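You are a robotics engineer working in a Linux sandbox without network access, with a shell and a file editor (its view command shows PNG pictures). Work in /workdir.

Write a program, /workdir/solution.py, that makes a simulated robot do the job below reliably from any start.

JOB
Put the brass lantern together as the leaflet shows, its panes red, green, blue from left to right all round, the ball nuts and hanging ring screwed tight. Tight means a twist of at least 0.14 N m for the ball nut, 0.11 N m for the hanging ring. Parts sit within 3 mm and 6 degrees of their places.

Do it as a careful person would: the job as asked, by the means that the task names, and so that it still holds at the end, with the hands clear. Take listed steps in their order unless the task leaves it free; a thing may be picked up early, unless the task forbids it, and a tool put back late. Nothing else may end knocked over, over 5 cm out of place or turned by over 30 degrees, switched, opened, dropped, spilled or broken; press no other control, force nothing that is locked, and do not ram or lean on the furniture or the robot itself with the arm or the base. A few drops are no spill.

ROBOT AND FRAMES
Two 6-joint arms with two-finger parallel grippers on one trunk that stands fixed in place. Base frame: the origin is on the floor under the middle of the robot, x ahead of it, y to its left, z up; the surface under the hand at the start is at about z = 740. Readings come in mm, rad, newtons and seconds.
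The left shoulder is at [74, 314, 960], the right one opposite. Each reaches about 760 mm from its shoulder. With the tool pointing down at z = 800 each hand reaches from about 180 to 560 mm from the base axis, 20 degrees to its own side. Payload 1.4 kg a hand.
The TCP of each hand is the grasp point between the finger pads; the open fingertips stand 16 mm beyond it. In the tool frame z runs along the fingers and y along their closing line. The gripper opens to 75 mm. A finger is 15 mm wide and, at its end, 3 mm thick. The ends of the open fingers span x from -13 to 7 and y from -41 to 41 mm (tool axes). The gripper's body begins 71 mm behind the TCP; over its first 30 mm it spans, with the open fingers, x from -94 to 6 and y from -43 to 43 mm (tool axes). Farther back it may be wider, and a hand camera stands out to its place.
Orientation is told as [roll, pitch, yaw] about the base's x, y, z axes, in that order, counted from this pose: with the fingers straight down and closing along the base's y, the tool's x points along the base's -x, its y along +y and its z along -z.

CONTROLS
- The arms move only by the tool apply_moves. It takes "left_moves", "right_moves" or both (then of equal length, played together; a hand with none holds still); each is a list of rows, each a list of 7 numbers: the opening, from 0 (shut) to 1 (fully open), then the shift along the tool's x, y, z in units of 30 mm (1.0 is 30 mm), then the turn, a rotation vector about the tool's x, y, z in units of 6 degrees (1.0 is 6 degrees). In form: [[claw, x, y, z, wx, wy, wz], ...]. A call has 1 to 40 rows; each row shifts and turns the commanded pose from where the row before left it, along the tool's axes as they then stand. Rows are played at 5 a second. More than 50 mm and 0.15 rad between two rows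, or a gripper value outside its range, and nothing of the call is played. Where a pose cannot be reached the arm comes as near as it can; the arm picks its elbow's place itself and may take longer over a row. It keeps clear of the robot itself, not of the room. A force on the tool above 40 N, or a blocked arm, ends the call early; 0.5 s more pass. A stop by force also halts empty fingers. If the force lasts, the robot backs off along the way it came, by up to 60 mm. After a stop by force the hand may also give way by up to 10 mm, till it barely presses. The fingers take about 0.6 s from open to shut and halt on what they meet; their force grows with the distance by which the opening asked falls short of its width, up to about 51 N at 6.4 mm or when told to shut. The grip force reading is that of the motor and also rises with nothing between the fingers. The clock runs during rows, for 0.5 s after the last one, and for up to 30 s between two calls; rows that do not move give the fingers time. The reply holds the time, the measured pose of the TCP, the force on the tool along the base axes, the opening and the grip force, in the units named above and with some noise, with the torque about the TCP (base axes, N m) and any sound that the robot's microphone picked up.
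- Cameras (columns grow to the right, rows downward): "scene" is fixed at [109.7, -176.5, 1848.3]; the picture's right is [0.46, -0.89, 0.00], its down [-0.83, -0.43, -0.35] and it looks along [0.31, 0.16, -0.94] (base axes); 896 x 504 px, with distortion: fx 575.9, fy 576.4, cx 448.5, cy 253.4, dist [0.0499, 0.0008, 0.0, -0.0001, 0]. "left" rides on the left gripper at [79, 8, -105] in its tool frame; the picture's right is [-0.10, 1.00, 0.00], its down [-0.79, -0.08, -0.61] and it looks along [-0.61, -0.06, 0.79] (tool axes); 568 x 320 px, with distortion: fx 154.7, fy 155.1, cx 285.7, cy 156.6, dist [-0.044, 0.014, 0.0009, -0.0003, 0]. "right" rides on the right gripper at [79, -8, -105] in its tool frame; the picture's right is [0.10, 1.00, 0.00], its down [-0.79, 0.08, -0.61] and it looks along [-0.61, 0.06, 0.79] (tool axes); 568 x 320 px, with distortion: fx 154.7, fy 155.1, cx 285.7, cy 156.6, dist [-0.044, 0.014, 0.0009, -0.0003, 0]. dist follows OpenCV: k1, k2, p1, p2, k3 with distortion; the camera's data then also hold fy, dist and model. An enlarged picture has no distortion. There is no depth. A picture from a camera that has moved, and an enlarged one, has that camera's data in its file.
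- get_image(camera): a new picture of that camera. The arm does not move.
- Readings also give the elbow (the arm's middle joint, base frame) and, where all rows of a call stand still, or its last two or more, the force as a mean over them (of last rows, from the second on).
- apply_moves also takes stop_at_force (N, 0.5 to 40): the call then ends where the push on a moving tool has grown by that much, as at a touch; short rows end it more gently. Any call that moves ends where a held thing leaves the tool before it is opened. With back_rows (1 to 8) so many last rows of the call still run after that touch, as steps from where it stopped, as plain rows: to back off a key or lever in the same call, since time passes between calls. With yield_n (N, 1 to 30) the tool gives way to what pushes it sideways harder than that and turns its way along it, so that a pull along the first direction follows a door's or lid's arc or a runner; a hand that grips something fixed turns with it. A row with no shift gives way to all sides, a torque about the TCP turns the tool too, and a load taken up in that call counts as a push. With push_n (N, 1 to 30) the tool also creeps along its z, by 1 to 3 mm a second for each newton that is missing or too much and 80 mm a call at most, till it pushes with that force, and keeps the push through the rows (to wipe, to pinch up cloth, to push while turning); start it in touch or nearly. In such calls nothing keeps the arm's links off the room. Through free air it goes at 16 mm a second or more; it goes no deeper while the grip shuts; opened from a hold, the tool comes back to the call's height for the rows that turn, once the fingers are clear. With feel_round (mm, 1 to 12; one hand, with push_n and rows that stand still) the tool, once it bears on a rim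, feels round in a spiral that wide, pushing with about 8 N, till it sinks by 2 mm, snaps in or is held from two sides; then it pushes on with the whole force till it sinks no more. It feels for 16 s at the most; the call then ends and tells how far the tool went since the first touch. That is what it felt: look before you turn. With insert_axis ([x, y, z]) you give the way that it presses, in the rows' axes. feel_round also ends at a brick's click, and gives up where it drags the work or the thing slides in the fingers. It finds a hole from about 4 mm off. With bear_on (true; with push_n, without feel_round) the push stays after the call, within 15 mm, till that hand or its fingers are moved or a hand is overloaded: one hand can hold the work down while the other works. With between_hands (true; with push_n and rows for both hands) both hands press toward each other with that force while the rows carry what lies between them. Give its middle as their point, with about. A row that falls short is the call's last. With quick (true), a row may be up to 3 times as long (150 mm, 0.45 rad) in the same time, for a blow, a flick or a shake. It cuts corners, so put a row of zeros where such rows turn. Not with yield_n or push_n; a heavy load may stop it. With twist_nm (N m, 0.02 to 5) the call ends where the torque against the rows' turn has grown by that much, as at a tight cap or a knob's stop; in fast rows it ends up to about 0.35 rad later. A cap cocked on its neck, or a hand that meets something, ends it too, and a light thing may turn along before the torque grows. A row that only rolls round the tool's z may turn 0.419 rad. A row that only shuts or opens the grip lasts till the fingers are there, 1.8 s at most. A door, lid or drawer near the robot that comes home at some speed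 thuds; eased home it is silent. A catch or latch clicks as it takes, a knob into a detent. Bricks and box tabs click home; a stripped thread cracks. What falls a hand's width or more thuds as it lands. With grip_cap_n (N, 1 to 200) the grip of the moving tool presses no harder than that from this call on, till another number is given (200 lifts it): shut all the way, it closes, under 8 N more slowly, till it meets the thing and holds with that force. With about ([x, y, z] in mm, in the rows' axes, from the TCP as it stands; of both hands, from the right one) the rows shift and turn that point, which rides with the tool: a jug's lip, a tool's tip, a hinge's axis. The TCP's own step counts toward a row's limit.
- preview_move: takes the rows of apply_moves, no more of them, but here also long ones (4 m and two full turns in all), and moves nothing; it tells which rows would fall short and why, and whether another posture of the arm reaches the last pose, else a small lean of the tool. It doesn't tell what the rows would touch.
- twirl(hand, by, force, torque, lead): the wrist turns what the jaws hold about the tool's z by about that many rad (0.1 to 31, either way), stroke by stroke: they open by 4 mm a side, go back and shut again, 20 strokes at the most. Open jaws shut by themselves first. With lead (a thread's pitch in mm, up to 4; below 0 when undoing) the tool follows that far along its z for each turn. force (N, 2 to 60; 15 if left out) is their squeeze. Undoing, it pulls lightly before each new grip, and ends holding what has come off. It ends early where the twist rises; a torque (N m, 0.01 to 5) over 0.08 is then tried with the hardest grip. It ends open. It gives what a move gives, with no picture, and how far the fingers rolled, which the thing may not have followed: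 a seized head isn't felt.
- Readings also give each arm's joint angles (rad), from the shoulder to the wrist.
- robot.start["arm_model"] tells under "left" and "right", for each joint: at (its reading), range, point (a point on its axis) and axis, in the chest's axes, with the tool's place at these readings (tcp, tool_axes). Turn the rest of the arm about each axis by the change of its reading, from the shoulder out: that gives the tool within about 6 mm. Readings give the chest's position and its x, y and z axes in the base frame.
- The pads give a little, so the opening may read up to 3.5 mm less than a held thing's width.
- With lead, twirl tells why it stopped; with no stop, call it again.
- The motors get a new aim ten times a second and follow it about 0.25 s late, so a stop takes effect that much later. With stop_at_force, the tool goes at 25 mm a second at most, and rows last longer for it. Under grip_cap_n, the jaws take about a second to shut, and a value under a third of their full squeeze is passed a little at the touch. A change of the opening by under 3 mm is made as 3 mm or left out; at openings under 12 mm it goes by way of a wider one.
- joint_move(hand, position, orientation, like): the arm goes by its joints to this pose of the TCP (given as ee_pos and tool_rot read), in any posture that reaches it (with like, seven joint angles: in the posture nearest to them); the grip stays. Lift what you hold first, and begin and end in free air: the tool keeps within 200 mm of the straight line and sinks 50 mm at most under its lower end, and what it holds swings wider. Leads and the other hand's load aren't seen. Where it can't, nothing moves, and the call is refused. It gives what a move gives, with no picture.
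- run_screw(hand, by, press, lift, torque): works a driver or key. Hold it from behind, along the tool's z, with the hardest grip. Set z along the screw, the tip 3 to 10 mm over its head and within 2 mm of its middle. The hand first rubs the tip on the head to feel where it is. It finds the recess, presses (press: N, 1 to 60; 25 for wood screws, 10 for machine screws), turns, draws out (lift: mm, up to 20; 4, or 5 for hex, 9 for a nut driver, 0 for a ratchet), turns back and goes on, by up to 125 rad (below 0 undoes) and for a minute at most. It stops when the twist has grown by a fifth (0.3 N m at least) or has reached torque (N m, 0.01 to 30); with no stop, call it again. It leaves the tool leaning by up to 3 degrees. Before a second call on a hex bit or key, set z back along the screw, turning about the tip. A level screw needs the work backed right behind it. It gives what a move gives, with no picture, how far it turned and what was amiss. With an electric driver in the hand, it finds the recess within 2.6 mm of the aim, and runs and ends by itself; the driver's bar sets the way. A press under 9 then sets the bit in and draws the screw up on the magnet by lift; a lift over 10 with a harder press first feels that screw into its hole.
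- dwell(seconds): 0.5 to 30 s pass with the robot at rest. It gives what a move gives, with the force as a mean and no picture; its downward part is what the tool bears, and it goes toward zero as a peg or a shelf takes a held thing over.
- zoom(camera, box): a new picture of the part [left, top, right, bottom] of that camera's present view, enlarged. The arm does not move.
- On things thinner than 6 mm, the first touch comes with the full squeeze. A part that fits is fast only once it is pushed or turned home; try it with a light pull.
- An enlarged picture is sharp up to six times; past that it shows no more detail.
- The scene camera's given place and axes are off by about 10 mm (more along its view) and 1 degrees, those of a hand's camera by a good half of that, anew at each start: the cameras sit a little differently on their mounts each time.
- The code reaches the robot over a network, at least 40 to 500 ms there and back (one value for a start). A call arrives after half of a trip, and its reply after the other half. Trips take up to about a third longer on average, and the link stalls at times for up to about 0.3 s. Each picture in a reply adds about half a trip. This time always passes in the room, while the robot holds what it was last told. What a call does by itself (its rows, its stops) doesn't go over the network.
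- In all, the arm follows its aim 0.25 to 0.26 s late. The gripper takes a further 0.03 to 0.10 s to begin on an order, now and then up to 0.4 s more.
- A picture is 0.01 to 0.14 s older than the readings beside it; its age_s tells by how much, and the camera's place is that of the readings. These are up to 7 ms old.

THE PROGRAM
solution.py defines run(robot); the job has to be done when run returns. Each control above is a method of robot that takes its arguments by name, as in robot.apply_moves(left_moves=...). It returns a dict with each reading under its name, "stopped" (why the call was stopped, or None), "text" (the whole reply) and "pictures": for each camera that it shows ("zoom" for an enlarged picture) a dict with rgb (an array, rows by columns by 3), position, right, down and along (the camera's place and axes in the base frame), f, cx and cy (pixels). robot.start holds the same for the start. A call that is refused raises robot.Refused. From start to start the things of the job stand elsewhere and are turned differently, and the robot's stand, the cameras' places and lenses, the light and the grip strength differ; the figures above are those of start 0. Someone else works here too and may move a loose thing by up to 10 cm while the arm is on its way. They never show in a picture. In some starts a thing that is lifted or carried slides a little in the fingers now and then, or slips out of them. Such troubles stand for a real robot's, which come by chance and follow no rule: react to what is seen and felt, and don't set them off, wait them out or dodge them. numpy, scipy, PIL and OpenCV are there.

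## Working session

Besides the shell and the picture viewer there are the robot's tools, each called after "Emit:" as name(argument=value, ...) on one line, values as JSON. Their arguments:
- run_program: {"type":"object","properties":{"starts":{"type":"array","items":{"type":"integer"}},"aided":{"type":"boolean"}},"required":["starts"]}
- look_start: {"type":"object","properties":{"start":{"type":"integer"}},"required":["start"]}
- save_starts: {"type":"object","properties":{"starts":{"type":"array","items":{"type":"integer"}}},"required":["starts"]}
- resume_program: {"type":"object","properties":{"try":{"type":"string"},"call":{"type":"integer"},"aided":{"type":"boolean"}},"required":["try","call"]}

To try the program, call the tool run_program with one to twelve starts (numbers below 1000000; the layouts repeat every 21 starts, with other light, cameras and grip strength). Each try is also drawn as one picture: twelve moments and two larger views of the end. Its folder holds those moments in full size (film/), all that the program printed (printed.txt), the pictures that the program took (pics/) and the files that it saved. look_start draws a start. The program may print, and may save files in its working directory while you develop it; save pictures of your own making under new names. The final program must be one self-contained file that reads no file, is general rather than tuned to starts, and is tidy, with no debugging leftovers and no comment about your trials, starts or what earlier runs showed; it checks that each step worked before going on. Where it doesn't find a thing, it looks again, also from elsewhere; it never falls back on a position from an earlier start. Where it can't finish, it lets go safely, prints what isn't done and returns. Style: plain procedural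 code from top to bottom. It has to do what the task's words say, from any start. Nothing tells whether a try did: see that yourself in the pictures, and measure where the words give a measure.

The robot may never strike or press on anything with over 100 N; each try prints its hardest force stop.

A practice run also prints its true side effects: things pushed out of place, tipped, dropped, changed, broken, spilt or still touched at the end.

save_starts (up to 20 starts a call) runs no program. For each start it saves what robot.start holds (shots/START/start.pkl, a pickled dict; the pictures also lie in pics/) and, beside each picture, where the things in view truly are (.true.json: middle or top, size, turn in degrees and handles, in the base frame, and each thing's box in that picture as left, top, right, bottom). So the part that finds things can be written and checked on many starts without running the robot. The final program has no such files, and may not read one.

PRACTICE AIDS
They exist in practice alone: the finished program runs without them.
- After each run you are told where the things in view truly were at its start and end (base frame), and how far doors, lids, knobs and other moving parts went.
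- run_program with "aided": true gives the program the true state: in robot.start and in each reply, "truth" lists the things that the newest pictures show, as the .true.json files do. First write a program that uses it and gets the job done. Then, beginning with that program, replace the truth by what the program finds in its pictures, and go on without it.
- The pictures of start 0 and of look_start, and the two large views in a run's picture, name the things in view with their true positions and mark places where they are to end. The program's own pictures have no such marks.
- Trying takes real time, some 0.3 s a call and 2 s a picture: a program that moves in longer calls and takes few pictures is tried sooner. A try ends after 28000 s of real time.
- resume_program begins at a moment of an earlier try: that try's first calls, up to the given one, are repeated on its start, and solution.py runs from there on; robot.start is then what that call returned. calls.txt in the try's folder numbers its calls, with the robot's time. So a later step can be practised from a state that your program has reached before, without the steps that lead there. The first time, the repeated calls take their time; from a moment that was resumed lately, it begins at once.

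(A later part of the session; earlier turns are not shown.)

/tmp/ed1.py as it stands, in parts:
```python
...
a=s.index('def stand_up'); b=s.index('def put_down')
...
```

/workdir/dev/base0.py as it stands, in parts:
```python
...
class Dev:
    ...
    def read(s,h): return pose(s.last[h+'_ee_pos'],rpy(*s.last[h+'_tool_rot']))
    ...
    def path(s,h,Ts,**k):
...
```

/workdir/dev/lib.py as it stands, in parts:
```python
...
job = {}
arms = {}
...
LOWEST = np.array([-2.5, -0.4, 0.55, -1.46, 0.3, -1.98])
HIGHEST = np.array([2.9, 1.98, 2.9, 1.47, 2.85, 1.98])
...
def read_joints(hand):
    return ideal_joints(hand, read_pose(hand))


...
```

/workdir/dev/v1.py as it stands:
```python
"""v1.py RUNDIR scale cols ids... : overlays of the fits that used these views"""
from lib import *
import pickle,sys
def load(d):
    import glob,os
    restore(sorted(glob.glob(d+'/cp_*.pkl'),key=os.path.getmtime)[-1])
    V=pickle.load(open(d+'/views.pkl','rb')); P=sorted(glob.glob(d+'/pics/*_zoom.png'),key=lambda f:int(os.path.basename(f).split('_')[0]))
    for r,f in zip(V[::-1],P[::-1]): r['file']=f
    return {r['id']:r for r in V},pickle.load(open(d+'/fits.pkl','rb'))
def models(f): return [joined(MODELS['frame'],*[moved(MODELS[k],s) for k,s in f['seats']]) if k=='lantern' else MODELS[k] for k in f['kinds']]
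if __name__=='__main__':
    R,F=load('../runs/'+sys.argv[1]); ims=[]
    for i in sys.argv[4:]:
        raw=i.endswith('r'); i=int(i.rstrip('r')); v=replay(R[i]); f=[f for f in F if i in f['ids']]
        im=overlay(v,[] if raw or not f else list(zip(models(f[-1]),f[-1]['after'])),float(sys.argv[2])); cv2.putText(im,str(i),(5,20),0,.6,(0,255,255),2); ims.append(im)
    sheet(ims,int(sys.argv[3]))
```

```bash
cd /workdir/runs; grep -h CUP 016_*/printed.txt | sed 's/^\[[^]]*\] CUP //' | sort -n | cut -c1-130; sort -k2 -n /tmp/load.txt | tail -1; sort -k3 -n /tmp/load.txt | tail -1; for s in 24 22 29 36 2; do echo == $s; grep -n "frame\|pulled\|!\|~\|failed\|FAILED\|SEARCHED\|trouble" 016_start$s/printed.txt | grep -v "tighten\|torque grew" | cut -c1-150 | head -24; done
```

```text
6 1 37 z-lag -0.2 gap 31.5 | gap 31.5 rim -0.5 -0.4 13.0 pitch -15.5 roll -0.8 sc 53/27 | then 31.5
6 1 37 z-lag 0.1 gap 32.0 | gap 32.0 rim 0.0 0.2 13.5 pitch -14.2 roll 1.2 sc 54/52 | then 32.0
6 1 37 z-lag 0.9 gap 32.2 | gap 32.2 rim 0.4 0.1 13.9 pitch -15.4 roll -0.5 sc 56/52 | then 32.2
6 1 37 z-lag 1.0 gap 32.2 | gap 32.2 rim -0.9 0.4 13.6 pitch -14.4 roll -0.4 sc 56/53 | then 32.2
6 1 37 z-lag 1.3 gap 32.2 | gap 37.5 rim -3.5 0.9 13.5 pitch -21.1 roll -5.9 sc 10/35 | then 37.5
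6 1 37 z-lag 3.9 gap 37.0 | gap 37.0 rim 1.4 -2.2 8.6 pitch -19.4 roll -0.2 sc 30/43 | then 37.0
9 -1 34 z-lag -0.4 gap 28.8 | gap 29.5 rim 0.4 -0.1 9.0 pitch -9.8 roll 0.5 sc 57/55 | then 29.5
9 -1 34 z-lag -0.5 gap 30.0 | gap 30.0 rim -1.1 0.5 9.4 pitch -13.2 roll -0.8 sc 55/51 | then 30.0
9 -1 34 z-lag -1.3 gap 28.8 | gap 28.8 rim -1.0 0.3 9.0 pitch -12.5 roll 0.4 sc 56/50 | then 28.8
9 -1 34 z-lag 1.2 gap 29.4 | gap 29.4 rim -0.4 0.5 9.9 pitch -11.7 roll 1.0 sc 53/52 | then 29.4
9 -1 34 z-lag 1.5 gap 30.5 | gap 34.2 rim -1.7 -1.1 7.7 pitch -19.0 roll -0.0 sc 35/40 | then 34.2
9 -1 37 z-lag -0.2 gap 30.4 | gap 30.8 rim -0.8 0.4 9.8 pitch -12.4 roll -0.5 sc 54/48 | then 30.8
9 -1 37 z-lag 0.0 gap 30.4 | gap 30.4 rim -0.7 -0.5 9.4 pitch -12.6 roll -0.5 sc 54/13 | then 30.4
9 -1 37 z-lag 0.5 gap 31.0 | gap 31.0 rim 0.4 -0.1 9.8 pitch -12.8 roll 0.9 sc 55/53 | then 31.0
9 -1 37 z-lag 0.7 gap 30.5 | gap 30.8 rim -0.9 0.4 9.5 pitch -10.1 roll 0.3 sc 54/25 | then 30.8
9 -1 37 z-lag 1.1 gap 29.8 | gap 30.0 rim -0.4 0.4 11.0 pitch -12.8 roll -1.2 sc 54/55 | then 36.6
9 -1 37 z-lag 1.5 gap 29.7 | gap 30.2 rim 0.2 0.7 10.6 pitch -12.3 roll -2.7 sc 56/57 | then 37.0
9 -1 37 z-lag 1.7 gap 31.3 | gap 31.3 rim -1.9 0.7 12.5 pitch -14.6 roll 0.0 sc 56/55 | then 31.3
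12 -1 32 z-lag -0.5 gap 26.5 | gap 26.5 rim -2.0 0.2 5.9 pitch -13.0 roll 0.3 sc 57/52 | then 26.5
12 -1 32 z-lag 0.1 gap 28.4 | gap 28.4 rim -2.2 0.5 7.6 pitch -14.2 roll -0.7 sc 58/57 | then 28.4
12 -1 32 z-lag 0.2 gap 27.4 | gap 27.5 rim -1.4 0.3 6.3 pitch -13.7 roll 0.7 sc 55/54 | then 27.5
12 -1 32 z-lag 1.1 gap 29.0 | gap 29.4 rim -0.6 -0.4 7.9 pitch -11.5 roll 0.4 sc 57/44 | then 29.4
12 -1 37 z-lag -0.1 gap 29.0 | gap 29.0 rim -2.1 0.4 8.9 pitch -12.6 roll -0.2 sc 57/57 | then 29.3
12 -1 37 z-lag -0.3 gap 28.6 | gap 30.7 rim -0.5 0.8 8.2 pitch -9.7 roll 4.5 sc 52/39 | then 30.7
12 -1 37 z-lag -0.4 gap 27.8 | gap 28.0 rim -2.5 0.6 7.2 pitch -14.7 roll -0.9 sc 57/52 | then 28.0
12 -1 37 z-lag 0.2 gap 29.7 | gap 30.2 rim -1.0 0.4 8.0 pitch -10.2 roll -0.4 sc 55/52 | then 30.2
12 -1 37 z-lag 1.3 gap 29.7 | gap 30.2 rim -0.6 0.1 7.5 pitch -10.4 roll -0.5 sc 53/52 | then 30.2
12 -1 37 z-lag 1.8 gap 30.0 | gap 30.0 rim -1.0 0.4 8.4 pitch -12.7 roll -0.1 sc 56/48 | then 30.0
15 -1 34 z-lag -0.3 gap 25.5 | gap 25.5 rim -3.9 0.5 4.6 pitch -13.1 roll -0.2 sc 57/50 | then 25.5
15 -1 34 z-lag 0.2 gap 26.5 | gap 26.9 rim -1.5 0.6 4.9 pitch -15.1 roll 1.9 sc 57/51 | then 26.9
15 -1 34 z-lag 0.7 gap 26.2 | gap 26.5 rim -3.1 0.5 5.5 pitch -15.1 roll 0.9 sc 57/50 | then 26.5
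15 -1 34 z-lag 1.2 gap 26.3 | gap 26.3 rim -1.5 0.6 3.5 pitch -14.0 roll 2.0 sc 55/43 | then 26.3
05:57:02 1464 7.72
05:57:33 1398 10.14
== 24
1:[57 142s r190 c35] grasp r frame gap 24.1 64 nudge 1.1 -0.5 -1.3 fit -0.3 0.0 -0.0 0.1 0.2 -0.1 p29
2:   ! apply_moves stopped in row 27 (right hand): the held thing left the tool; the commanded pose is now the measured one []
3:[58 149s r196 c35] failed: glide right from pull_frame
4:[63 157s r206 c36] pulled [-234.    0.    0.] [414.8 -71.3 740. ] tilt 0.0 yaw -4.2
5:[71 173s r221 c37] grasp l frame gap 24.1 58 nudge -0.9 -1.2 3.8 fit 0.2 -4.5 -0.3 -3.2 -0.1 -0.4 p43
6:[78 186s r235 c39] pulled [-130.    0.    0.] [353.  -41.9 740. ] tilt 0.0 yaw -26.8
7:[87 202s r250 c40] grasp l frame gap 24.1 61 nudge -3.0 0.0 0.2 fit 0.5 -1.5 -0.5 -0.2 0.0 -0.1 p57
8:[97 218s r268 c42] pulled [-68.   0.   0.] [301.6 -33.5 740. ] tilt 0.0 yaw -49.5
9:   ! apply_moves stopped in row 4 (left hand): the arm was blocked (forearm on something outside); the commanded pose is now the measured one []
10:[106 237s r288 c43] failed: glide left from grasp
11:[107 238s r289 c43] grasp l frame gap 24.6 60 nudge -3.9 1.1 -0.3 fit -1.3 -0.9 1.1 -0.8 0.6 -0.5 p58
12:   ! apply_moves stopped in row 5 (left hand): the held thing left the tool; the commanded pose is now the measured one []
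13:[108 240s r292 c43] failed: glide left from pull_frame
14:[113 248s r303 c44] pulled [-17. 144.   0.] [302.9 -30.3 740. ] tilt 0.0 yaw -49.8
15:[123 264s r326 c45] grasp l frame gap 24.4 60 nudge 2.4 -2.0 0.5 fit -0.5 0.2 2.8 -0.6 0.1 -0.6 p58
16:   ! apply_moves stopped in row 7 (left hand): the arm was blocked (hand on something outside); the commanded pose is now the measured one []
17:[124 266s r329 c45] failed: glide left from pull_frame
18:   ! apply_moves stopped in row 1 (left hand): the arm was blocked (hand on something outside); the commanded pose is now the measured one []
19:   ! apply_moves stopped in row 7 (left hand): the arm was blocked (hand on something outside); the commanded pose is now the measured one []
20:[127 272s r337 c45] failed: glide left from let_go
21:   ! apply_moves stopped in row 3 (left hand): the arm was blocked (hand on something outside); the commanded pose is now the measured one []
22:[128 274s r340 c46] failed: travel left from take_viewpoint
23:   ! apply_moves stopped in row 3 (left hand): the arm was blocked (hand on something outside); the commanded pose is now the measured one []
24:[129 275s r342 c46] failed: travel left from take_viewpoint
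== 22
1:[60 165s r208 c34] grasp r frame gap 24.2 64 nudge -0.6 0.6 1.3 fit 0.3 1.3 -0.9 0.1 0.0 0.4 p29
2:   ! apply_moves stopped in row 17 (right hand): the force on the tool passed its limit at 40 N (the readings are from after the stop); the commande
3:[61 169s r212 c34] failed: glide right from pull_frame
4:[66 180s r225 c37] pulled [-243.    0.    0.] [492.4   2.5 740. ] tilt 0.0 yaw 54.3
5:[75 196s r238 c37] grasp r frame gap 24.0 63 nudge -0.0 -0.1 -0.5 fit 0.7 -0.1 -0.3 0.1 -0.1 0.1 p34
6:[82 215s r263 c39] pulled [-207.    0.    0.] [370.3 -36.6 740. ] tilt 0.0 yaw 60.0
7:[91 236s r280 c40] grasp l frame gap 24.0 67 nudge 1.8 -0.1 0.4 fit -0.5 0.4 0.1 0.3 0.3 0.4 p18
8:[98 251s r297 c41] pulled [-85.   0.   0.] [292.6 -44.4 740. ] tilt 0.0 yaw 63.9
9:[108 267s r310 c42] grasp l frame gap 24.2 67 nudge -0.5 -0.8 0.2 fit -0.4 1.0 0.8 0.4 0.3 -0.3 p52
10:[115 282s r329 c44] pulled [ -8. 154.   0.] [333.3 103.9 740. ] tilt 0.0 yaw 41.4
11:[123 299s r342 c45] grasp l frame gap 24.0 65 nudge -1.4 -0.0 -1.6 fit -0.2 1.1 0.5 0.2 0.1 -0.6 p45
12:[129 311s r355 c46] pulled [-48.   6.   0.] [305.7 125.8 740. ] tilt 0.0 yaw 64.8
13:[138 330s r371 c47] grasp r frame gap 24.2 64 nudge -0.6 0.7 0.3 fit -0.7 0.2 2.5 0.5 -0.1 -0.2 p58
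14:[145 344s r385 c49] pulled [-21. -16.   0.] [293.2 112.8 740. ] tilt 0.0 yaw 52.3
28:[312 669s r696 c64] cup trouble not found: cup
31:   ! apply_moves stopped in row 3 (right hand): the force on the tool passed its limit at 45 N (the readings are from after the stop); the commande
32:[325 703s r729 c65] failed: glide right from grasp
33:[328 708s r734 c65] GRASP FAILED r crown gap 47.0 59 nudge -1.5 -0.2 -0.0 fit 0.5 -0.2 -0.8 0.5 0.3 -0.2 p2
35:[342 734s r757 c65] GRASP FAILED r crown gap 46.8 62 nudge 1.4 1.0 -0.6 fit -0.3 0.6 1.0 0.1 0.1 0.2 p1
37:[357 761s r780 c66] GRASP FAILED r crown gap 46.8 65 nudge -0.4 -1.2 0.9 fit 0.3 -0.2 -0.9 0.3 0.2 -0.1 p1
39:[371 787s r800 c66] GRASP FAILED r crown gap 47.0 64 nudge 0.4 0.8 -0.6 fit -0.2 0.1 0.4 0.4 0.2 0.1 p1
41:[385 812s r823 c67] GRASP FAILED r crown gap 47.0 64 nudge -0.0 0.4 -0.3 fit 0.1 0.1 0.2 0.2 0.4 0.1 p1
43:[399 838s r847 c67] GRASP FAILED r crown gap 46.2 64 nudge -0.4 -0.8 0.6 fit 0.1 -0.1 -0.9 0.3 0.3 -0.1 p1
45:[415 867s r872 c68] GRASP FAILED r crown gap 46.0 65 nudge 0.0 -0.4 0.3 fit -0.3 0.2 -0.1 0.1 0.4 0.0 p1
== 29
1:[60 134s r177 c34] grasp r frame gap 24.1 62 nudge 0.5 0.0 0.0 fit -0.4 -1.0 0.2 0.0 0.0 -0.3 p41
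2:[67 149s r194 c36] pulled [-234.    0.    0.] [372.7 -24.3 740. ] tilt 0.0 yaw 36.6
3:[76 168s r211 c37] grasp l frame gap 24.1 67 nudge -2.5 -0.1 0.3 fit -0.6 -0.7 -0.0 -0.1 0.1 -0.3 p57
4:[83 182s r225 c39] pulled [-88.   0.   0.] [324.3   5.1 740. ] tilt 0.0 yaw 19.0
5:[93 197s r244 c40] grasp l frame gap 24.1 67 nudge -0.9 -1.2 0.5 fit 0.1 -0.5 -0.0 -0.2 -0.0 -0.2 p58
6:[99 209s r258 c42] pulled [-39. 105.   0.] [320.7 108.8 740. ] tilt 0.0 yaw -9.7
7:[107 223s r269 c43] grasp l frame gap 24.1 66 nudge -1.7 2.3 -1.3 fit -0.5 0.2 2.0 0.2 0.5 -0.0 p12
8:   ! apply_moves stopped in row 4 (left hand): the force on the tool passed its limit at 41 N (the readings are from after the stop); the commanded 
9:[110 228s r275 c43] failed: glide left from pull_frame
10:[115 236s r284 c45] pulled [-36.   1.   0.] [308.1  93.9 740. ] tilt 0.0 yaw -26.5
11:[125 254s r296 c46] grasp l frame gap 24.1 66 nudge -1.0 1.4 -0.5 fit -0.8 0.1 1.2 -0.2 0.3 0.3 p57
12:[131 262s r305 c48] pulled [-23.  16.   0.] [295.9 116.8 740. ] tilt 0.0 yaw -16.4
61:[347 586s r612 c66] GRASP FAILED l ring gap 53.5 49 nudge -1.0 -1.7 1.0 fit 0.6 -2.8 0.1 -1.1 -0.4 -0.1 p17
63:   ! apply_moves stopped in row 1 (left hand): the held thing left the tool; the commanded pose is now the measured one []
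== 36
1:[57 135s r201 c39] grasp r frame gap 24.1 56 nudge 0.0 -0.1 -0.5 fit -0.3 -1.3 0.4 -0.1 0.0 -0.1 p40
2:[64 151s r219 c41] pulled [-243.    0.    0.] [ 345.8 -113.2  740. ] tilt 0.0 yaw 6.0
3:[74 168s r232 c42] grasp r frame gap 24.1 62 nudge -1.0 -0.3 -0.2 fit -0.5 -0.0 0.6 0.1 0.6 -0.0 p12
4:   ! apply_moves stopped in row 3 (right hand): the force on the tool passed its limit at 43 N (the readings are from after the stop); the commanded
5:[76 171s r237 c42] failed: glide right from pull_frame
6:[81 177s r245 c44] pulled [-61.   0.   0.] [ 340.1 -110.   740. ] tilt 0.0 yaw 5.5
7:[89 193s r256 c44] grasp l frame gap 24.1 64 nudge 1.1 -0.1 0.2 fit -0.0 -0.2 -0.1 -0.0 0.3 -0.1 p18
8:[95 206s r274 c46] pulled [-55. 220.   0.] [341. 106. 740.] tilt 0.0 yaw 3.0
9:[105 224s r291 c47] grasp r frame gap 24.1 64 nudge -3.0 0.4 -1.2 fit -0.8 0.2 1.9 0.3 0.7 0.1 p12
10:[112 238s r306 c48] pulled [-56.   4.   0.] [294.9 115.5 740. ] tilt 0.0 yaw -4.1
64:[351 610s r667 c70] GRASP FAILED l ring gap 54.2 60 nudge -1.0 -1.4 0.5 fit -0.8 -0.2 0.1 0.4 1.1 -0.1 p33
65:[364 630s r686 c72] located ring 265.3 479.7 745.6 t103 off 33 59/59 SEARCHED
== 2
1:[59 152s r185 c34] grasp r frame gap 24.0 59 nudge 1.0 0.2 0.5 fit -0.1 -0.6 0.4 0.1 -0.2 -0.0 p40
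2:[66 170s r204 c36] pulled [-243.    0.    0.] [ 347.9 -106.   740. ] tilt 0.0 yaw 5.6
3:[74 187s r218 c37] grasp r frame gap 24.0 65 nudge -1.7 -0.3 -0.5 fit -1.3 0.4 0.3 0.0 0.8 0.1 p12
4:   ! apply_moves stopped in row 3 (right hand): the force on the tool passed its limit at 40 N (the readings are from after the stop); the commanded
5:[76 191s r222 c37] failed: glide right from pull_frame
6:[81 198s r230 c38] pulled [-63.   0.   0.] [339.8 -97.9 740. ] tilt 0.0 yaw 8.2
7:[91 220s r249 c39] grasp l frame gap 24.0 64 nudge 0.7 0.2 -1.4 fit -0.5 -0.2 0.2 0.2 0.4 -0.1 p35
8:[98 240s r269 c41] pulled [-55. 208.   0.] [318.1 110.1 740. ] tilt 0.0 yaw -18.8
9:[106 259s r283 c42] grasp l frame gap 24.0 66 nudge -1.6 -0.4 1.4 fit 0.5 -3.2 -1.8 0.2 0.2 -0.8 p46
10:[114 276s r299 c44] pulled [-33.  -0.   0.] [302.1 119.1 740. ] tilt 0.0 yaw -4.3
26:[247 524s r509 c56] steer grip change 2.4 -0.2 -1.2 -0.0 0.0 0.0 FAILED
33:[248 526s r511 c56] failed: set_in right from install
34:[274 563s r556 c59] steer grip change 1.2 0.2 -0.4 0.0 0.0 0.0 FAILED
41:[275 565s r558 c59] failed: set_in right from install
42:[301 599s r600 c62] steer grip change -1.3 -0.6 1.1 0.0 0.0 -0.0 FAILED
49:[302 601s r602 c62] failed: set_in right from install
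53:[343 667s r666 c65] steer grip change 2.1 -0.3 -1.6 0.0 0.0 -0.0 FAILED
60:[344 669s r668 c65] failed: set_in right from install
61:[370 704s r711 c68] steer grip change 1.0 0.1 -0.2 -0.0 -0.0 0.0 FAILED
68:[371 706s r712 c68] failed: set_in right from install
69:[397 742s r758 c72] steer grip change 0.9 0.1 -0.3 -0.0 0.0 -0.0 FAILED
76:[398 744s r760 c72] failed: set_in right from install
80:[442 814s r834 c74] steer grip change 2.3 0.3 -1.3 -0.0 0.0 -0.0 FAILED
87:[443 816s r836 c74] failed: set_in right from install
```

```bash
cd /workdir/runs; grep CUP 016_*/printed.txt | grep "then 3[4-9]" | cut -c1-140; sed -n 13,52p 016_start2/printed.txt | grep -v "located\|grasp" | cut -c1-130; for s in 24 29 35 36 28 31; do echo == $s; awk '/checkpoint 1cup/,/checkpoint 2crown/' 016_start$s/printed.txt | grep -v "checkpoint\|located" | cut -c1-130; done
```

```text
016_start28/printed.txt:[171 340s r385 c46] CUP 6 1 37 z-lag 1.3 gap 32.2 | gap 37.5 rim -3.5 0.9 13.5 pitch -21.1 roll -5.9 sc 10/35 | then
016_start28/printed.txt:[191 372s r415 c47] CUP 9 -1 37 z-lag 1.5 gap 29.7 | gap 30.2 rim 0.2 0.7 10.6 pitch -12.3 roll -2.7 sc 56/57 | then
016_start29/printed.txt:[167 331s r369 c55] CUP 9 -1 34 z-lag 1.5 gap 30.5 | gap 34.2 rim -1.7 -1.1 7.7 pitch -19.0 roll -0.0 sc 35/40 | the
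016_start29/printed.txt:[187 356s r389 c55] CUP 6 1 37 z-lag 3.9 gap 37.0 | gap 37.0 rim 1.4 -2.2 8.6 pitch -19.4 roll -0.2 sc 30/43 | then 
016_start31/printed.txt:[121 253s r303 c44] CUP 9 -1 37 z-lag 1.1 gap 29.8 | gap 30.0 rim -0.4 0.4 11.0 pitch -12.8 roll -1.2 sc 54/55 | the
[151 361s r374 c51] CUP 12 -1 37 z-lag -0.4 gap 27.8 | gap 28.0 rim -2.5 0.6 7.2 pitch -14.7 roll -0.9 sc 57/52 | then 28.0
[170 394s r398 c52] CUP 12 -1 32 z-lag -0.5 gap 26.5 | gap 26.5 rim -2.0 0.2 5.9 pitch -13.0 roll 0.3 sc 57/52 | then 26.5
[191 431s r424 c52] CUP 15 -1 34 z-lag -0.3 gap 25.5 | gap 25.5 rim -3.9 0.5 4.6 pitch -13.1 roll -0.2 sc 57/50 | then 25.5
[210 464s r452 c53] CUP 9 -1 34 z-lag -1.3 gap 28.8 | gap 28.8 rim -1.0 0.3 9.0 pitch -12.5 roll 0.4 sc 56/50 | then 28.8
[210 464s r452 c53] checkpoint 1cup
[247 524s r509 c56] steer grip change 2.4 -0.2 -1.2 -0.0 0.0 0.0 FAILED
     230 -9.9 1.8 124.4 -1.5 -0.6 0.0 | 68/67/51/52 
     233 -15.7 -0.4 117.4 -1.6 1.0 0.1 | 68/67/55/51 
     236 -15.7 -1.4 116.5 -1.6 -0.0 0.2 | 68/68/55/49 
     239 -23.5 -2.2 110.9 -1.8 1.9 0.2 | 68/67/56/50 
     242 -21.6 -2.4 111.2 -2.2 1.4 0.2 | 69/68/55/51 
     245 -22.1 -1.4 114.1 -0.7 0.6 -0.1 | 69/67/58/48 
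[248 526s r511 c56] failed: set_in right from install
[274 563s r556 c59] steer grip change 1.2 0.2 -0.4 0.0 0.0 0.0 FAILED
     257 -15.3 0.7 112.0 -0.9 -1.7 0.5 | 68/69/54/55 
     260 -16.6 1.3 118.2 -0.6 -2.4 0.5 | 68/69/54/56 
     263 -17.5 -0.1 117.7 -0.7 -2.4 -0.1 | 69/68/54/55 
     266 -20.9 -1.3 115.2 -0.7 -1.6 -0.1 | 69/69/55/52 
     269 -19.7 -1.7 113.2 -0.8 -1.9 -0.1 | 70/68/55/57 
     272 -19.4 -2.1 115.2 -0.7 -2.1 -0.1 | 69/68/54/56 
[275 565s r558 c59] failed: set_in right from install
[301 599s r600 c62] steer grip change -1.3 -0.6 1.1 0.0 0.0 -0.0 FAILED
     284 -12.6 1.2 121.5 -0.5 -4.6 -0.0 | 68/69/54/52 
     287 -12.3 -0.3 125.1 -4.3 -0.8 0.1 | 67/69/53/55 
     290 -14.5 -1.0 121.1 -1.6 1.0 -0.0 | 67/69/52/57 
     293 -15.9 -0.7 115.3 -0.4 -3.5 -0.1 | 69/69/56/51 
     296 -16.4 -1.4 116.6 -0.4 -4.0 -0.1 | 69/69/57/49 
     299 -17.2 -1.9 119.2 -3.8 0.2 0.1 | 68/68/53/54 
[302 601s r602 c62] failed: set_in right from install
[309 615s r616 c63] put down True [ 342. -200.  741.] tilt 0.0 yaw 0.0
== 24
[254 517s r557 c62] grasp r cup gap 30.4 57 nudge 0.2 1.0 0.4 fit 0.3 0.2 -0.4 0.0 -0.3 -0.0 p15
[276 542s r591 c64] steer grip change 0.0 0.2 -0.6 0.0 0.0 -0.0 
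     260 0.9 2.3 135.0 0.3 -2.0 0.1 | 62/61/52/57 
     263 -1.5 3.7 50.0 2.5 0.2 0.2 | 64/57/50/48 
     266 0.4 0.2 49.5 2.7 0.0 0.2 | 63/57/52/49 
     269 -0.3 -0.2 12.0 -2.2 1.7 -0.2 | 59/54/28/54 
     272 -0.5 -0.1 10.5 -2.1 1.7 -0.2 | 59/53/34/53 
     275 -0.4 -1.8 11.8 -2.0 1.6 0.0 | 58/54/38/54 
[277 544s r593 c64] lower True 11.2(0.1 -1.0 F-1) 0.3(0.3 -0.5 F5)
[281 548s r598 c64] SEATED cup
     280 -0.4 -0.8 -0.5 -0.8 0.8 0.3 | 59/59/35/53 
== 29
[238 436s r457 c58] grasp r cup gap 30.5 58 nudge -0.3 1.5 -0.5 fit -0.5 -0.0 0.5 -0.2 0.1 0.0 p16
[257 459s r487 c59] steer grip change 3.5 0.3 -1.3 -0.0 0.0 0.0 
     244 5.2 2.4 132.6 -1.0 -7.5 0.2 | 65/67/54/62 
     247 1.2 2.4 133.2 -1.0 -7.5 0.1 | 65/66/54/60 
     250 -1.2 -1.4 52.5 0.9 -7.5 0.0 | 66/67/52/51 
     253 -3.1 -1.1 14.5 -1.2 -2.1 -0.1 | 63/65/32/54 
     256 -2.6 -0.8 9.5 -0.6 -2.6 -0.1 | 62/64/28/50 
[258 461s r488 c59] lower True 9.6(-0.6 -0.8 F1) 1.8(-0.9 0.4 F8)
[262 465s r492 c60] SEATED cup
     261 -3.0 0.5 -1.1 0.0 1.9 0.1 | 63/67/40/50 
== 35
[193 388s r411 c47] grasp r cup gap 30.4 62 nudge 0.0 -0.5 0.0 fit -0.9 -0.2 1.0 -0.4 0.1 -0.0 p16
[206 410s r435 c49] steer grip change 0.9 1.1 -1.3 0.0 0.0 0.0 
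     199 1.9 1.9 132.7 1.7 -2.5 -0.1 | 69/66/54/53 
     202 -1.2 2.1 49.7 3.8 0.1 -0.1 | 65/63/55/51 
     205 1.3 -0.8 11.0 1.4 -1.4 -0.0 | 62/55/37/47 
[207 412s r437 c49] lower True 12.1(-0.3 0.1 F1) 0.8(-0.3 0.4 F6)
[211 416s r442 c49] SEATED cup
     210 0.3 -1.3 -0.6 -0.8 0.5 -0.1 | 64/64/39/52 
== 36
[219 421s r474 c58] grasp r cup gap 30.2 57 nudge -0.2 -0.5 -0.4 fit 0.2 -0.2 -0.3 -0.7 0.0 0.0 p27
[247 446s r510 c61] steer grip change 2.5 -0.3 -2.0 -0.0 0.0 -0.0 
     225 1.9 0.1 134.0 -2.2 -2.5 0.5 | 64/68/52/56 
     228 3.6 0.6 50.2 -1.1 -3.5 0.0 | 62/64/55/49 
     231 -1.5 0.3 47.8 -0.6 -2.9 0.0 | 61/65/50/49 
     234 -0.2 -1.3 14.9 -3.8 1.0 -0.1 | 60/63/35/55 
     237 -2.9 -1.5 10.2 -3.0 0.5 -0.1 | 60/63/31/55 
     240 0.7 -0.3 14.8 -3.4 0.8 -0.1 | 59/63/27/54 
     243 0.7 -0.5 14.6 -4.2 0.8 -0.1 | 59/63/28/56 
     246 -0.4 0.1 12.9 -3.1 0.4 -0.0 | 59/63/27/53 
[248 448s r512 c61] lower True 10.1(-0.1 -0.4 F0) 0.6(0.2 -0.3 F6)
[252 452s r517 c61] SEATED cup
     251 -1.2 -1.0 -0.3 -0.7 0.7 0.2 | 61/66/39/54 
== 28
[203 392s r431 c48] grasp r cup gap 31.4 56 nudge 0.3 0.0 0.4 fit 0.3 -0.0 -0.5 -0.4 -0.3 0.0 p16
[222 414s r460 c51] steer grip change -0.2 0.5 -4.8 -0.0 0.0 -0.0 
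     209 -0.2 -1.2 132.1 -0.1 4.0 0.1 | 62/67/53/48 
     212 -0.5 -0.1 50.4 -0.2 3.8 0.1 | 61/65/50/47 
     215 -3.4 -0.5 6.9 -1.6 4.5 0.4 | 60/63/41/45 WIDE
     218 -1.7 2.4 8.4 -3.7 2.4 -0.0 | 59/63/0/42 WIDE
     221 -1.6 0.3 9.0 -1.6 0.4 -0.2 | 58/62/0/49 
[223 416s r461 c51] lower True 10.4(-0.1 0.5 F-1) 0.3(-0.8 0.6 F2)
[227 420s r465 c52] SEATED cup
     226 -0.8 1.0 0.6 1.1 2.0 0.0 | 60/67/41/54 
== 31
[191 360s r397 c47] grasp r cup gap 29.0 55 nudge 0.2 0.6 0.4 fit -0.2 0.0 0.3 0.1 0.1 0.0 p16
[213 383s r425 c49] steer grip change 1.5 -0.3 -1.3 -0.0 0.0 0.0 
     197 0.2 2.0 130.2 -0.6 -3.0 0.3 | 61/71/54/59 
     200 2.4 -0.1 52.8 -0.8 -2.6 0.0 | 60/64/49/53 
     203 -2.5 1.2 10.5 -0.3 -0.3 -0.0 | 59/60/39/50 
     206 -1.4 1.1 10.9 -0.2 -1.1 -0.0 | 59/60/42/48 
     209 2.0 -1.0 10.6 -1.2 -3.1 -0.1 | 58/61/47/46 
     212 -0.8 0.3 9.5 -0.1 -0.8 -0.1 | 59/60/39/49 
[214 385s r427 c49] lower True 9.6(0.9 -0.5 F0) 0.7(0.9 -0.3 F2)
[218 389s r431 c49] SEATED cup
     217 -0.0 0.9 -0.0 0.7 1.3 -0.0 | 59/64/35/56 
```

View /workdir/runs/016_start22/film.png

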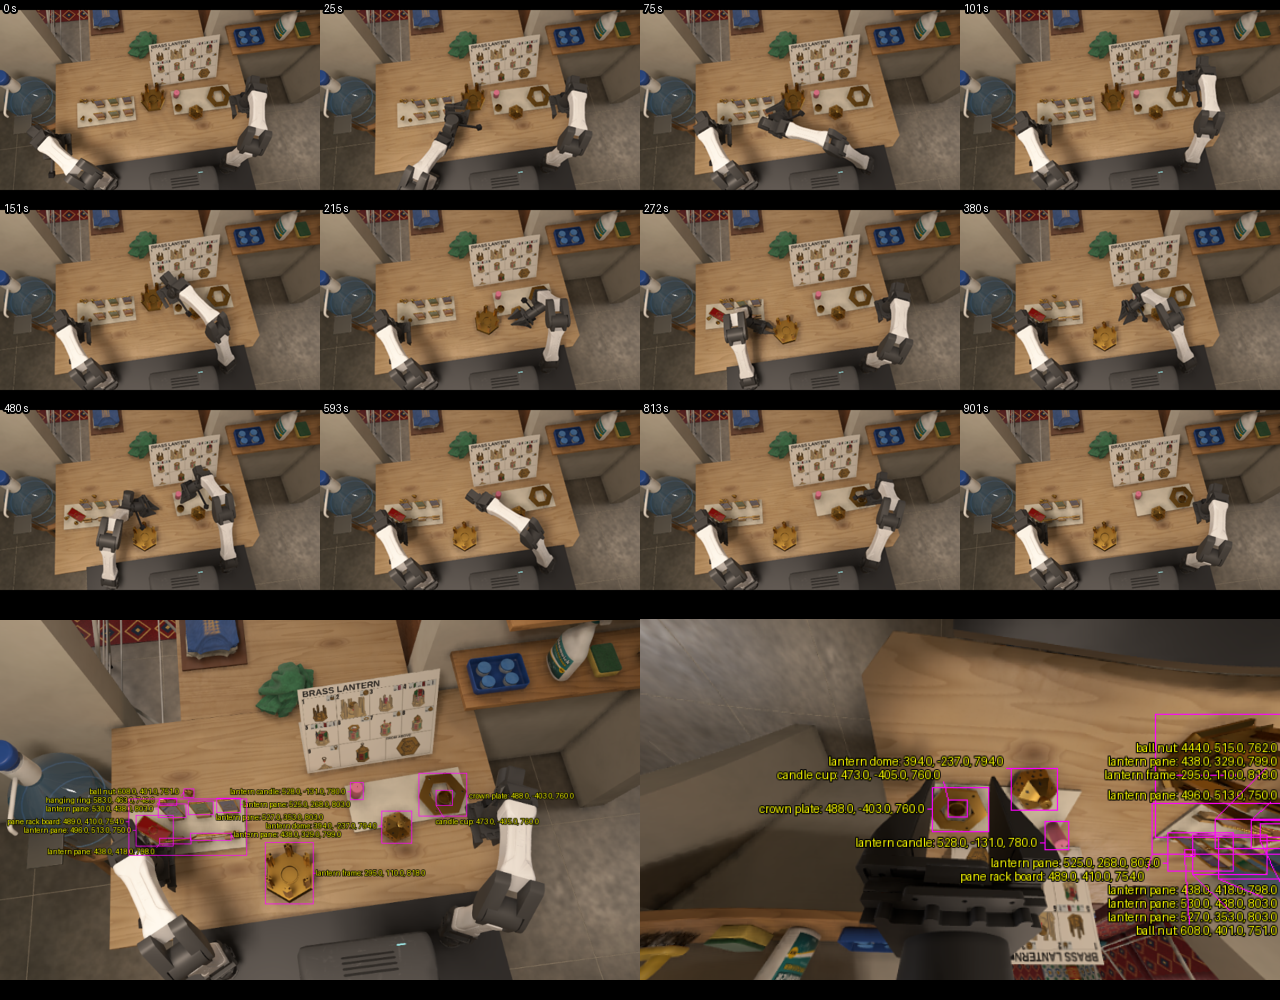

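```bash
cd /workdir/runs/016_start22; python3 - <<'E'
import cv2,glob,os,numpy as np
P=sorted(glob.glob('pics/*_zoom.png'),key=lambda f:int(os.path.basename(f).split('_')[0]))
zs=[int(l.split()[0]) for l in open('calls.txt') if 'zoom' in l]
print(len(P),len(zs)); D=dict(zip(zs[::-1],P[::-1]))
ids=[z for z in zs if 230<=z<=252][:9]; print(ids)
ims=[]
for i in ids:
    im=cv2.resize(cv2.imread(D[i]),None,fx=.72,fy=.72); cv2.putText(im,str(i),(5,20),0,.6,(0,255,255),2); ims.append(im)
ims+=[ims[0]*0]*(-len(ims)%3)
os.system('rm -f /tmp/a.png'); cv2.imwrite('/tmp/a.png',np.vstack([np.hstack(ims[i:i+3]) for i in range(0,len(ims),3)]))
E
```

```text
125 125
[232, 233, 240, 242, 244, 246, 248, 250, 252]
```

View /tmp/a.png

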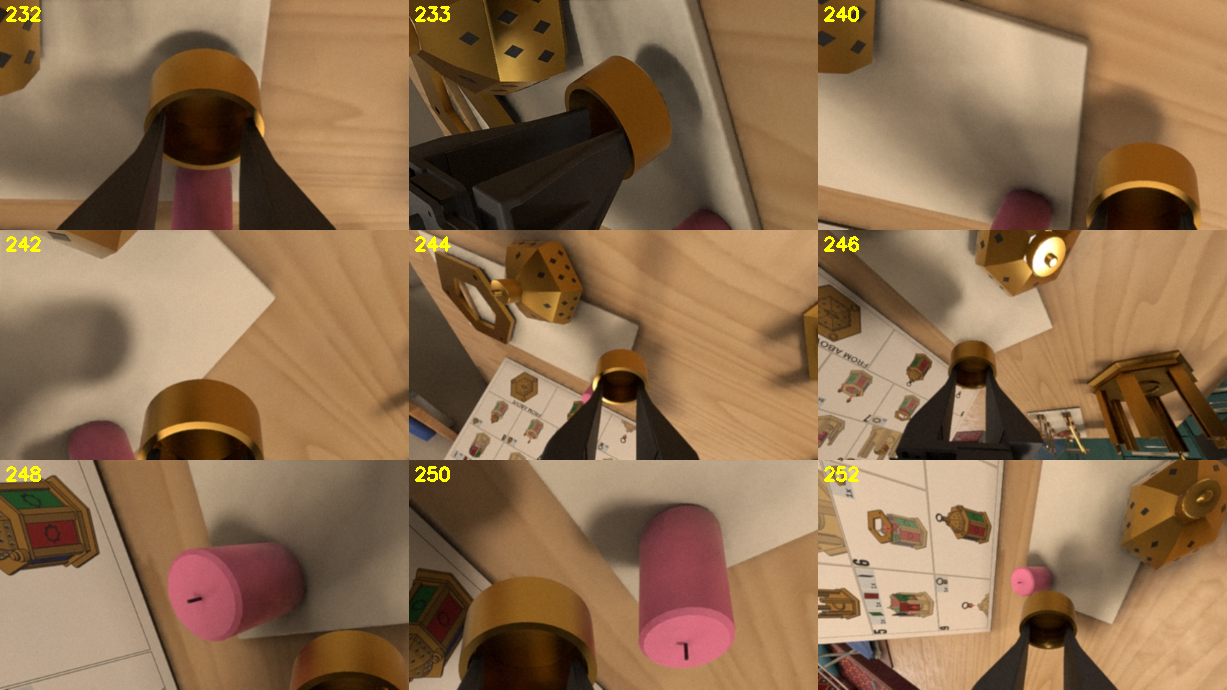

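```bash
cd /workdir/runs; for s in 22 2 24 29 35; do python3 - $s <<'E'
import sys,re
d='016_start'+sys.argv[1]; T={int(l.split()[0]):float(l.split()[1]) for l in open(d+'/calls.txt') if l[0].isdigit()}
for m in re.finditer(r'\[(\d+) .*CUP (\d+ -?\d+ \d+)',open(d+'/printed.txt').read()):
    n=int(m.group(1)); print(d,m.group(2),'open %.1f'%(T[n-8]-T[n-9]),'| down %.1f close %.1f up %.1f'%tuple(T[k]-T[k-1] for k in (n-2,n-1,n)))
E
done; head -3 016_start22/calls.txt; cat 016_start22/pics/$(ls 016_start22/pics | grep json | tail -1)
```

```text
016_start22 15 -1 34 open 5.9 | down 1.9 close 1.5 up 2.1
016_start22 9 -1 34 open 5.9 | down 1.8 close 1.9 up 2.1
016_start22 6 1 37 open 5.9 | down 1.9 close 1.6 up 2.1
016_start22 9 -1 37 open 5.9 | down 1.9 close 1.2 up 2.1
016_start2 12 -1 37 open 5.8 | down 1.8 close 1.6 up 2.0
016_start2 12 -1 32 open 5.9 | down 1.8 close 1.4 up 2.0
016_start2 15 -1 34 open 5.8 | down 1.8 close 2.2 up 2.0
016_start2 9 -1 34 open 5.8 | down 1.8 close 1.6 up 2.0
016_start24 6 1 37 open 5.7 | down 1.7 close 1.9 up 1.9
016_start24 9 -1 37 open 5.7 | down 1.7 close 1.4 up 1.9
016_start24 12 -1 37 open 5.7 | down 1.7 close 1.5 up 1.9
016_start24 12 -1 32 open 1.1 | down 1.7 close 1.5 up 1.9
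016_start29 9 -1 34 open 1.0 | down 1.6 close 1.4 up 1.7
016_start29 6 1 37 open 2.0 | down 1.5 close 1.6 up 2.0
016_start29 9 -1 37 open 5.5 | down 1.6 close 1.3 up 1.8
016_start29 12 -1 37 open 5.6 | down 1.6 close 1.4 up 1.8
016_start35 9 -1 34 open 3.1 | down 1.7 close 1.5 up 1.9
016_start35 6 1 37 open 5.7 | down 1.7 close 2.2 up 1.9
016_start35 9 -1 37 open 5.7 | down 1.7 close 1.4 up 1.9
016_start35 12 -1 37 open 5.7 | down 1.7 close 1.5 up 1.9
1 3.8 s apply_moves
2 4.3 s zoom
3 6.5 s apply_moves
{"position": [412.6, -319.7, 915.4], "right": [0.9878, 0.1491, 0.044], "down": [0.085, -0.755, 0.6502], "along": [0.1302, -0.6386, -0.7585], "f": 276.9, "cx": 199.4, "cy": 207.3, "age_s": 0.034}
```

```bash
cd /workdir/dev; cat > /tmp/q.py <<'E'
from v1 import *
R,F=load('../runs/016_start2')
for i in (230,233,236,239,242,245,257,260,284):
    r=R[i]; job['readings']=r['readings']; print(i,read_joints('right').round(2),np.array(r['readings']['right_joint angles']).round(2),r['readings']['right_wrist_force'],r['readings']['right_moment'],r['readings']['right_ee_pos'])
print(arms['right']['errors'][:6].round(2),LOWEST,HIGHEST)
E
PYTHONPATH=. python3 /tmp/q.py; rm -f /tmp/a.png; python3 v1.py 016_start2 0.75 3 230r 231r 240r 258r 285r 300r; grep -n "checkpoint\|put down\|trouble" ../runs/016_start2/printed.txt | cut -c1-90
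```

```text
23:[210 464s r452 c53] checkpoint 1cup
50:[309 615s r616 c63] put down True [ 342. -200.  741.] tilt 0.0 yaw 0.0
77:[405 759s r776 c72] put down True [ 342. -200.  741.] tilt 0.0 yaw 0.0
104:[503 908s r945 c82] put down True [ 342. -200.  741.] tilt 0.0 yaw 0.0
131:[601 1056s r1102 c91] put down True [ 342. -200.  741.] tilt 0.0 yaw 0.0
158:[696 1210s r1256 c102] put down True [ 342. -200.  741.] tilt 0.0 yaw 0.0
185:[792 1356s r1416 c112] put down True [ 342. -200.  741.] tilt 0.0 yaw 0.0
214:[891 1508s r1579 c124] put down True [ 342. -200.  741.] tilt 0.0 yaw 0.0
241:[987 1652s r1733 c135] put down True [ 342. -200.  741.] tilt 0.0 yaw 0.0
242:[987 1652s r1733 c135] cup trouble the cup could not be set in
243:[987 1652s r1733 c135] checkpoint 2crown
253:[1020 1704s r1782 c137] checkpoint 3dome
264:[1053 1759s r1828 c140] checkpoint 4ring
267:[1072 1800s r1858 c141] put down True [339.1 467.2 759.5] tilt 100.0 yaw -127.9
272:[1104 1870s r1911 c144] put down True [292.  505.5 754. ] tilt 100.0 yaw -0.2
275:[1126 1912s r1944 c146] put down True [292.  475.9 742.7] tilt 9.0 yaw 180.0Traceback (most recent call last):
  File "/tmp/q.py", line 1, in <module>
    from v1 import *
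  File "/workdir/dev/v1.py", line 2, in <module>
    from lib import *
  File "/workdir/dev/lib.py", line 7, in <module>
    import cv2
ModuleNotFoundError: No module named 'cv2'
```

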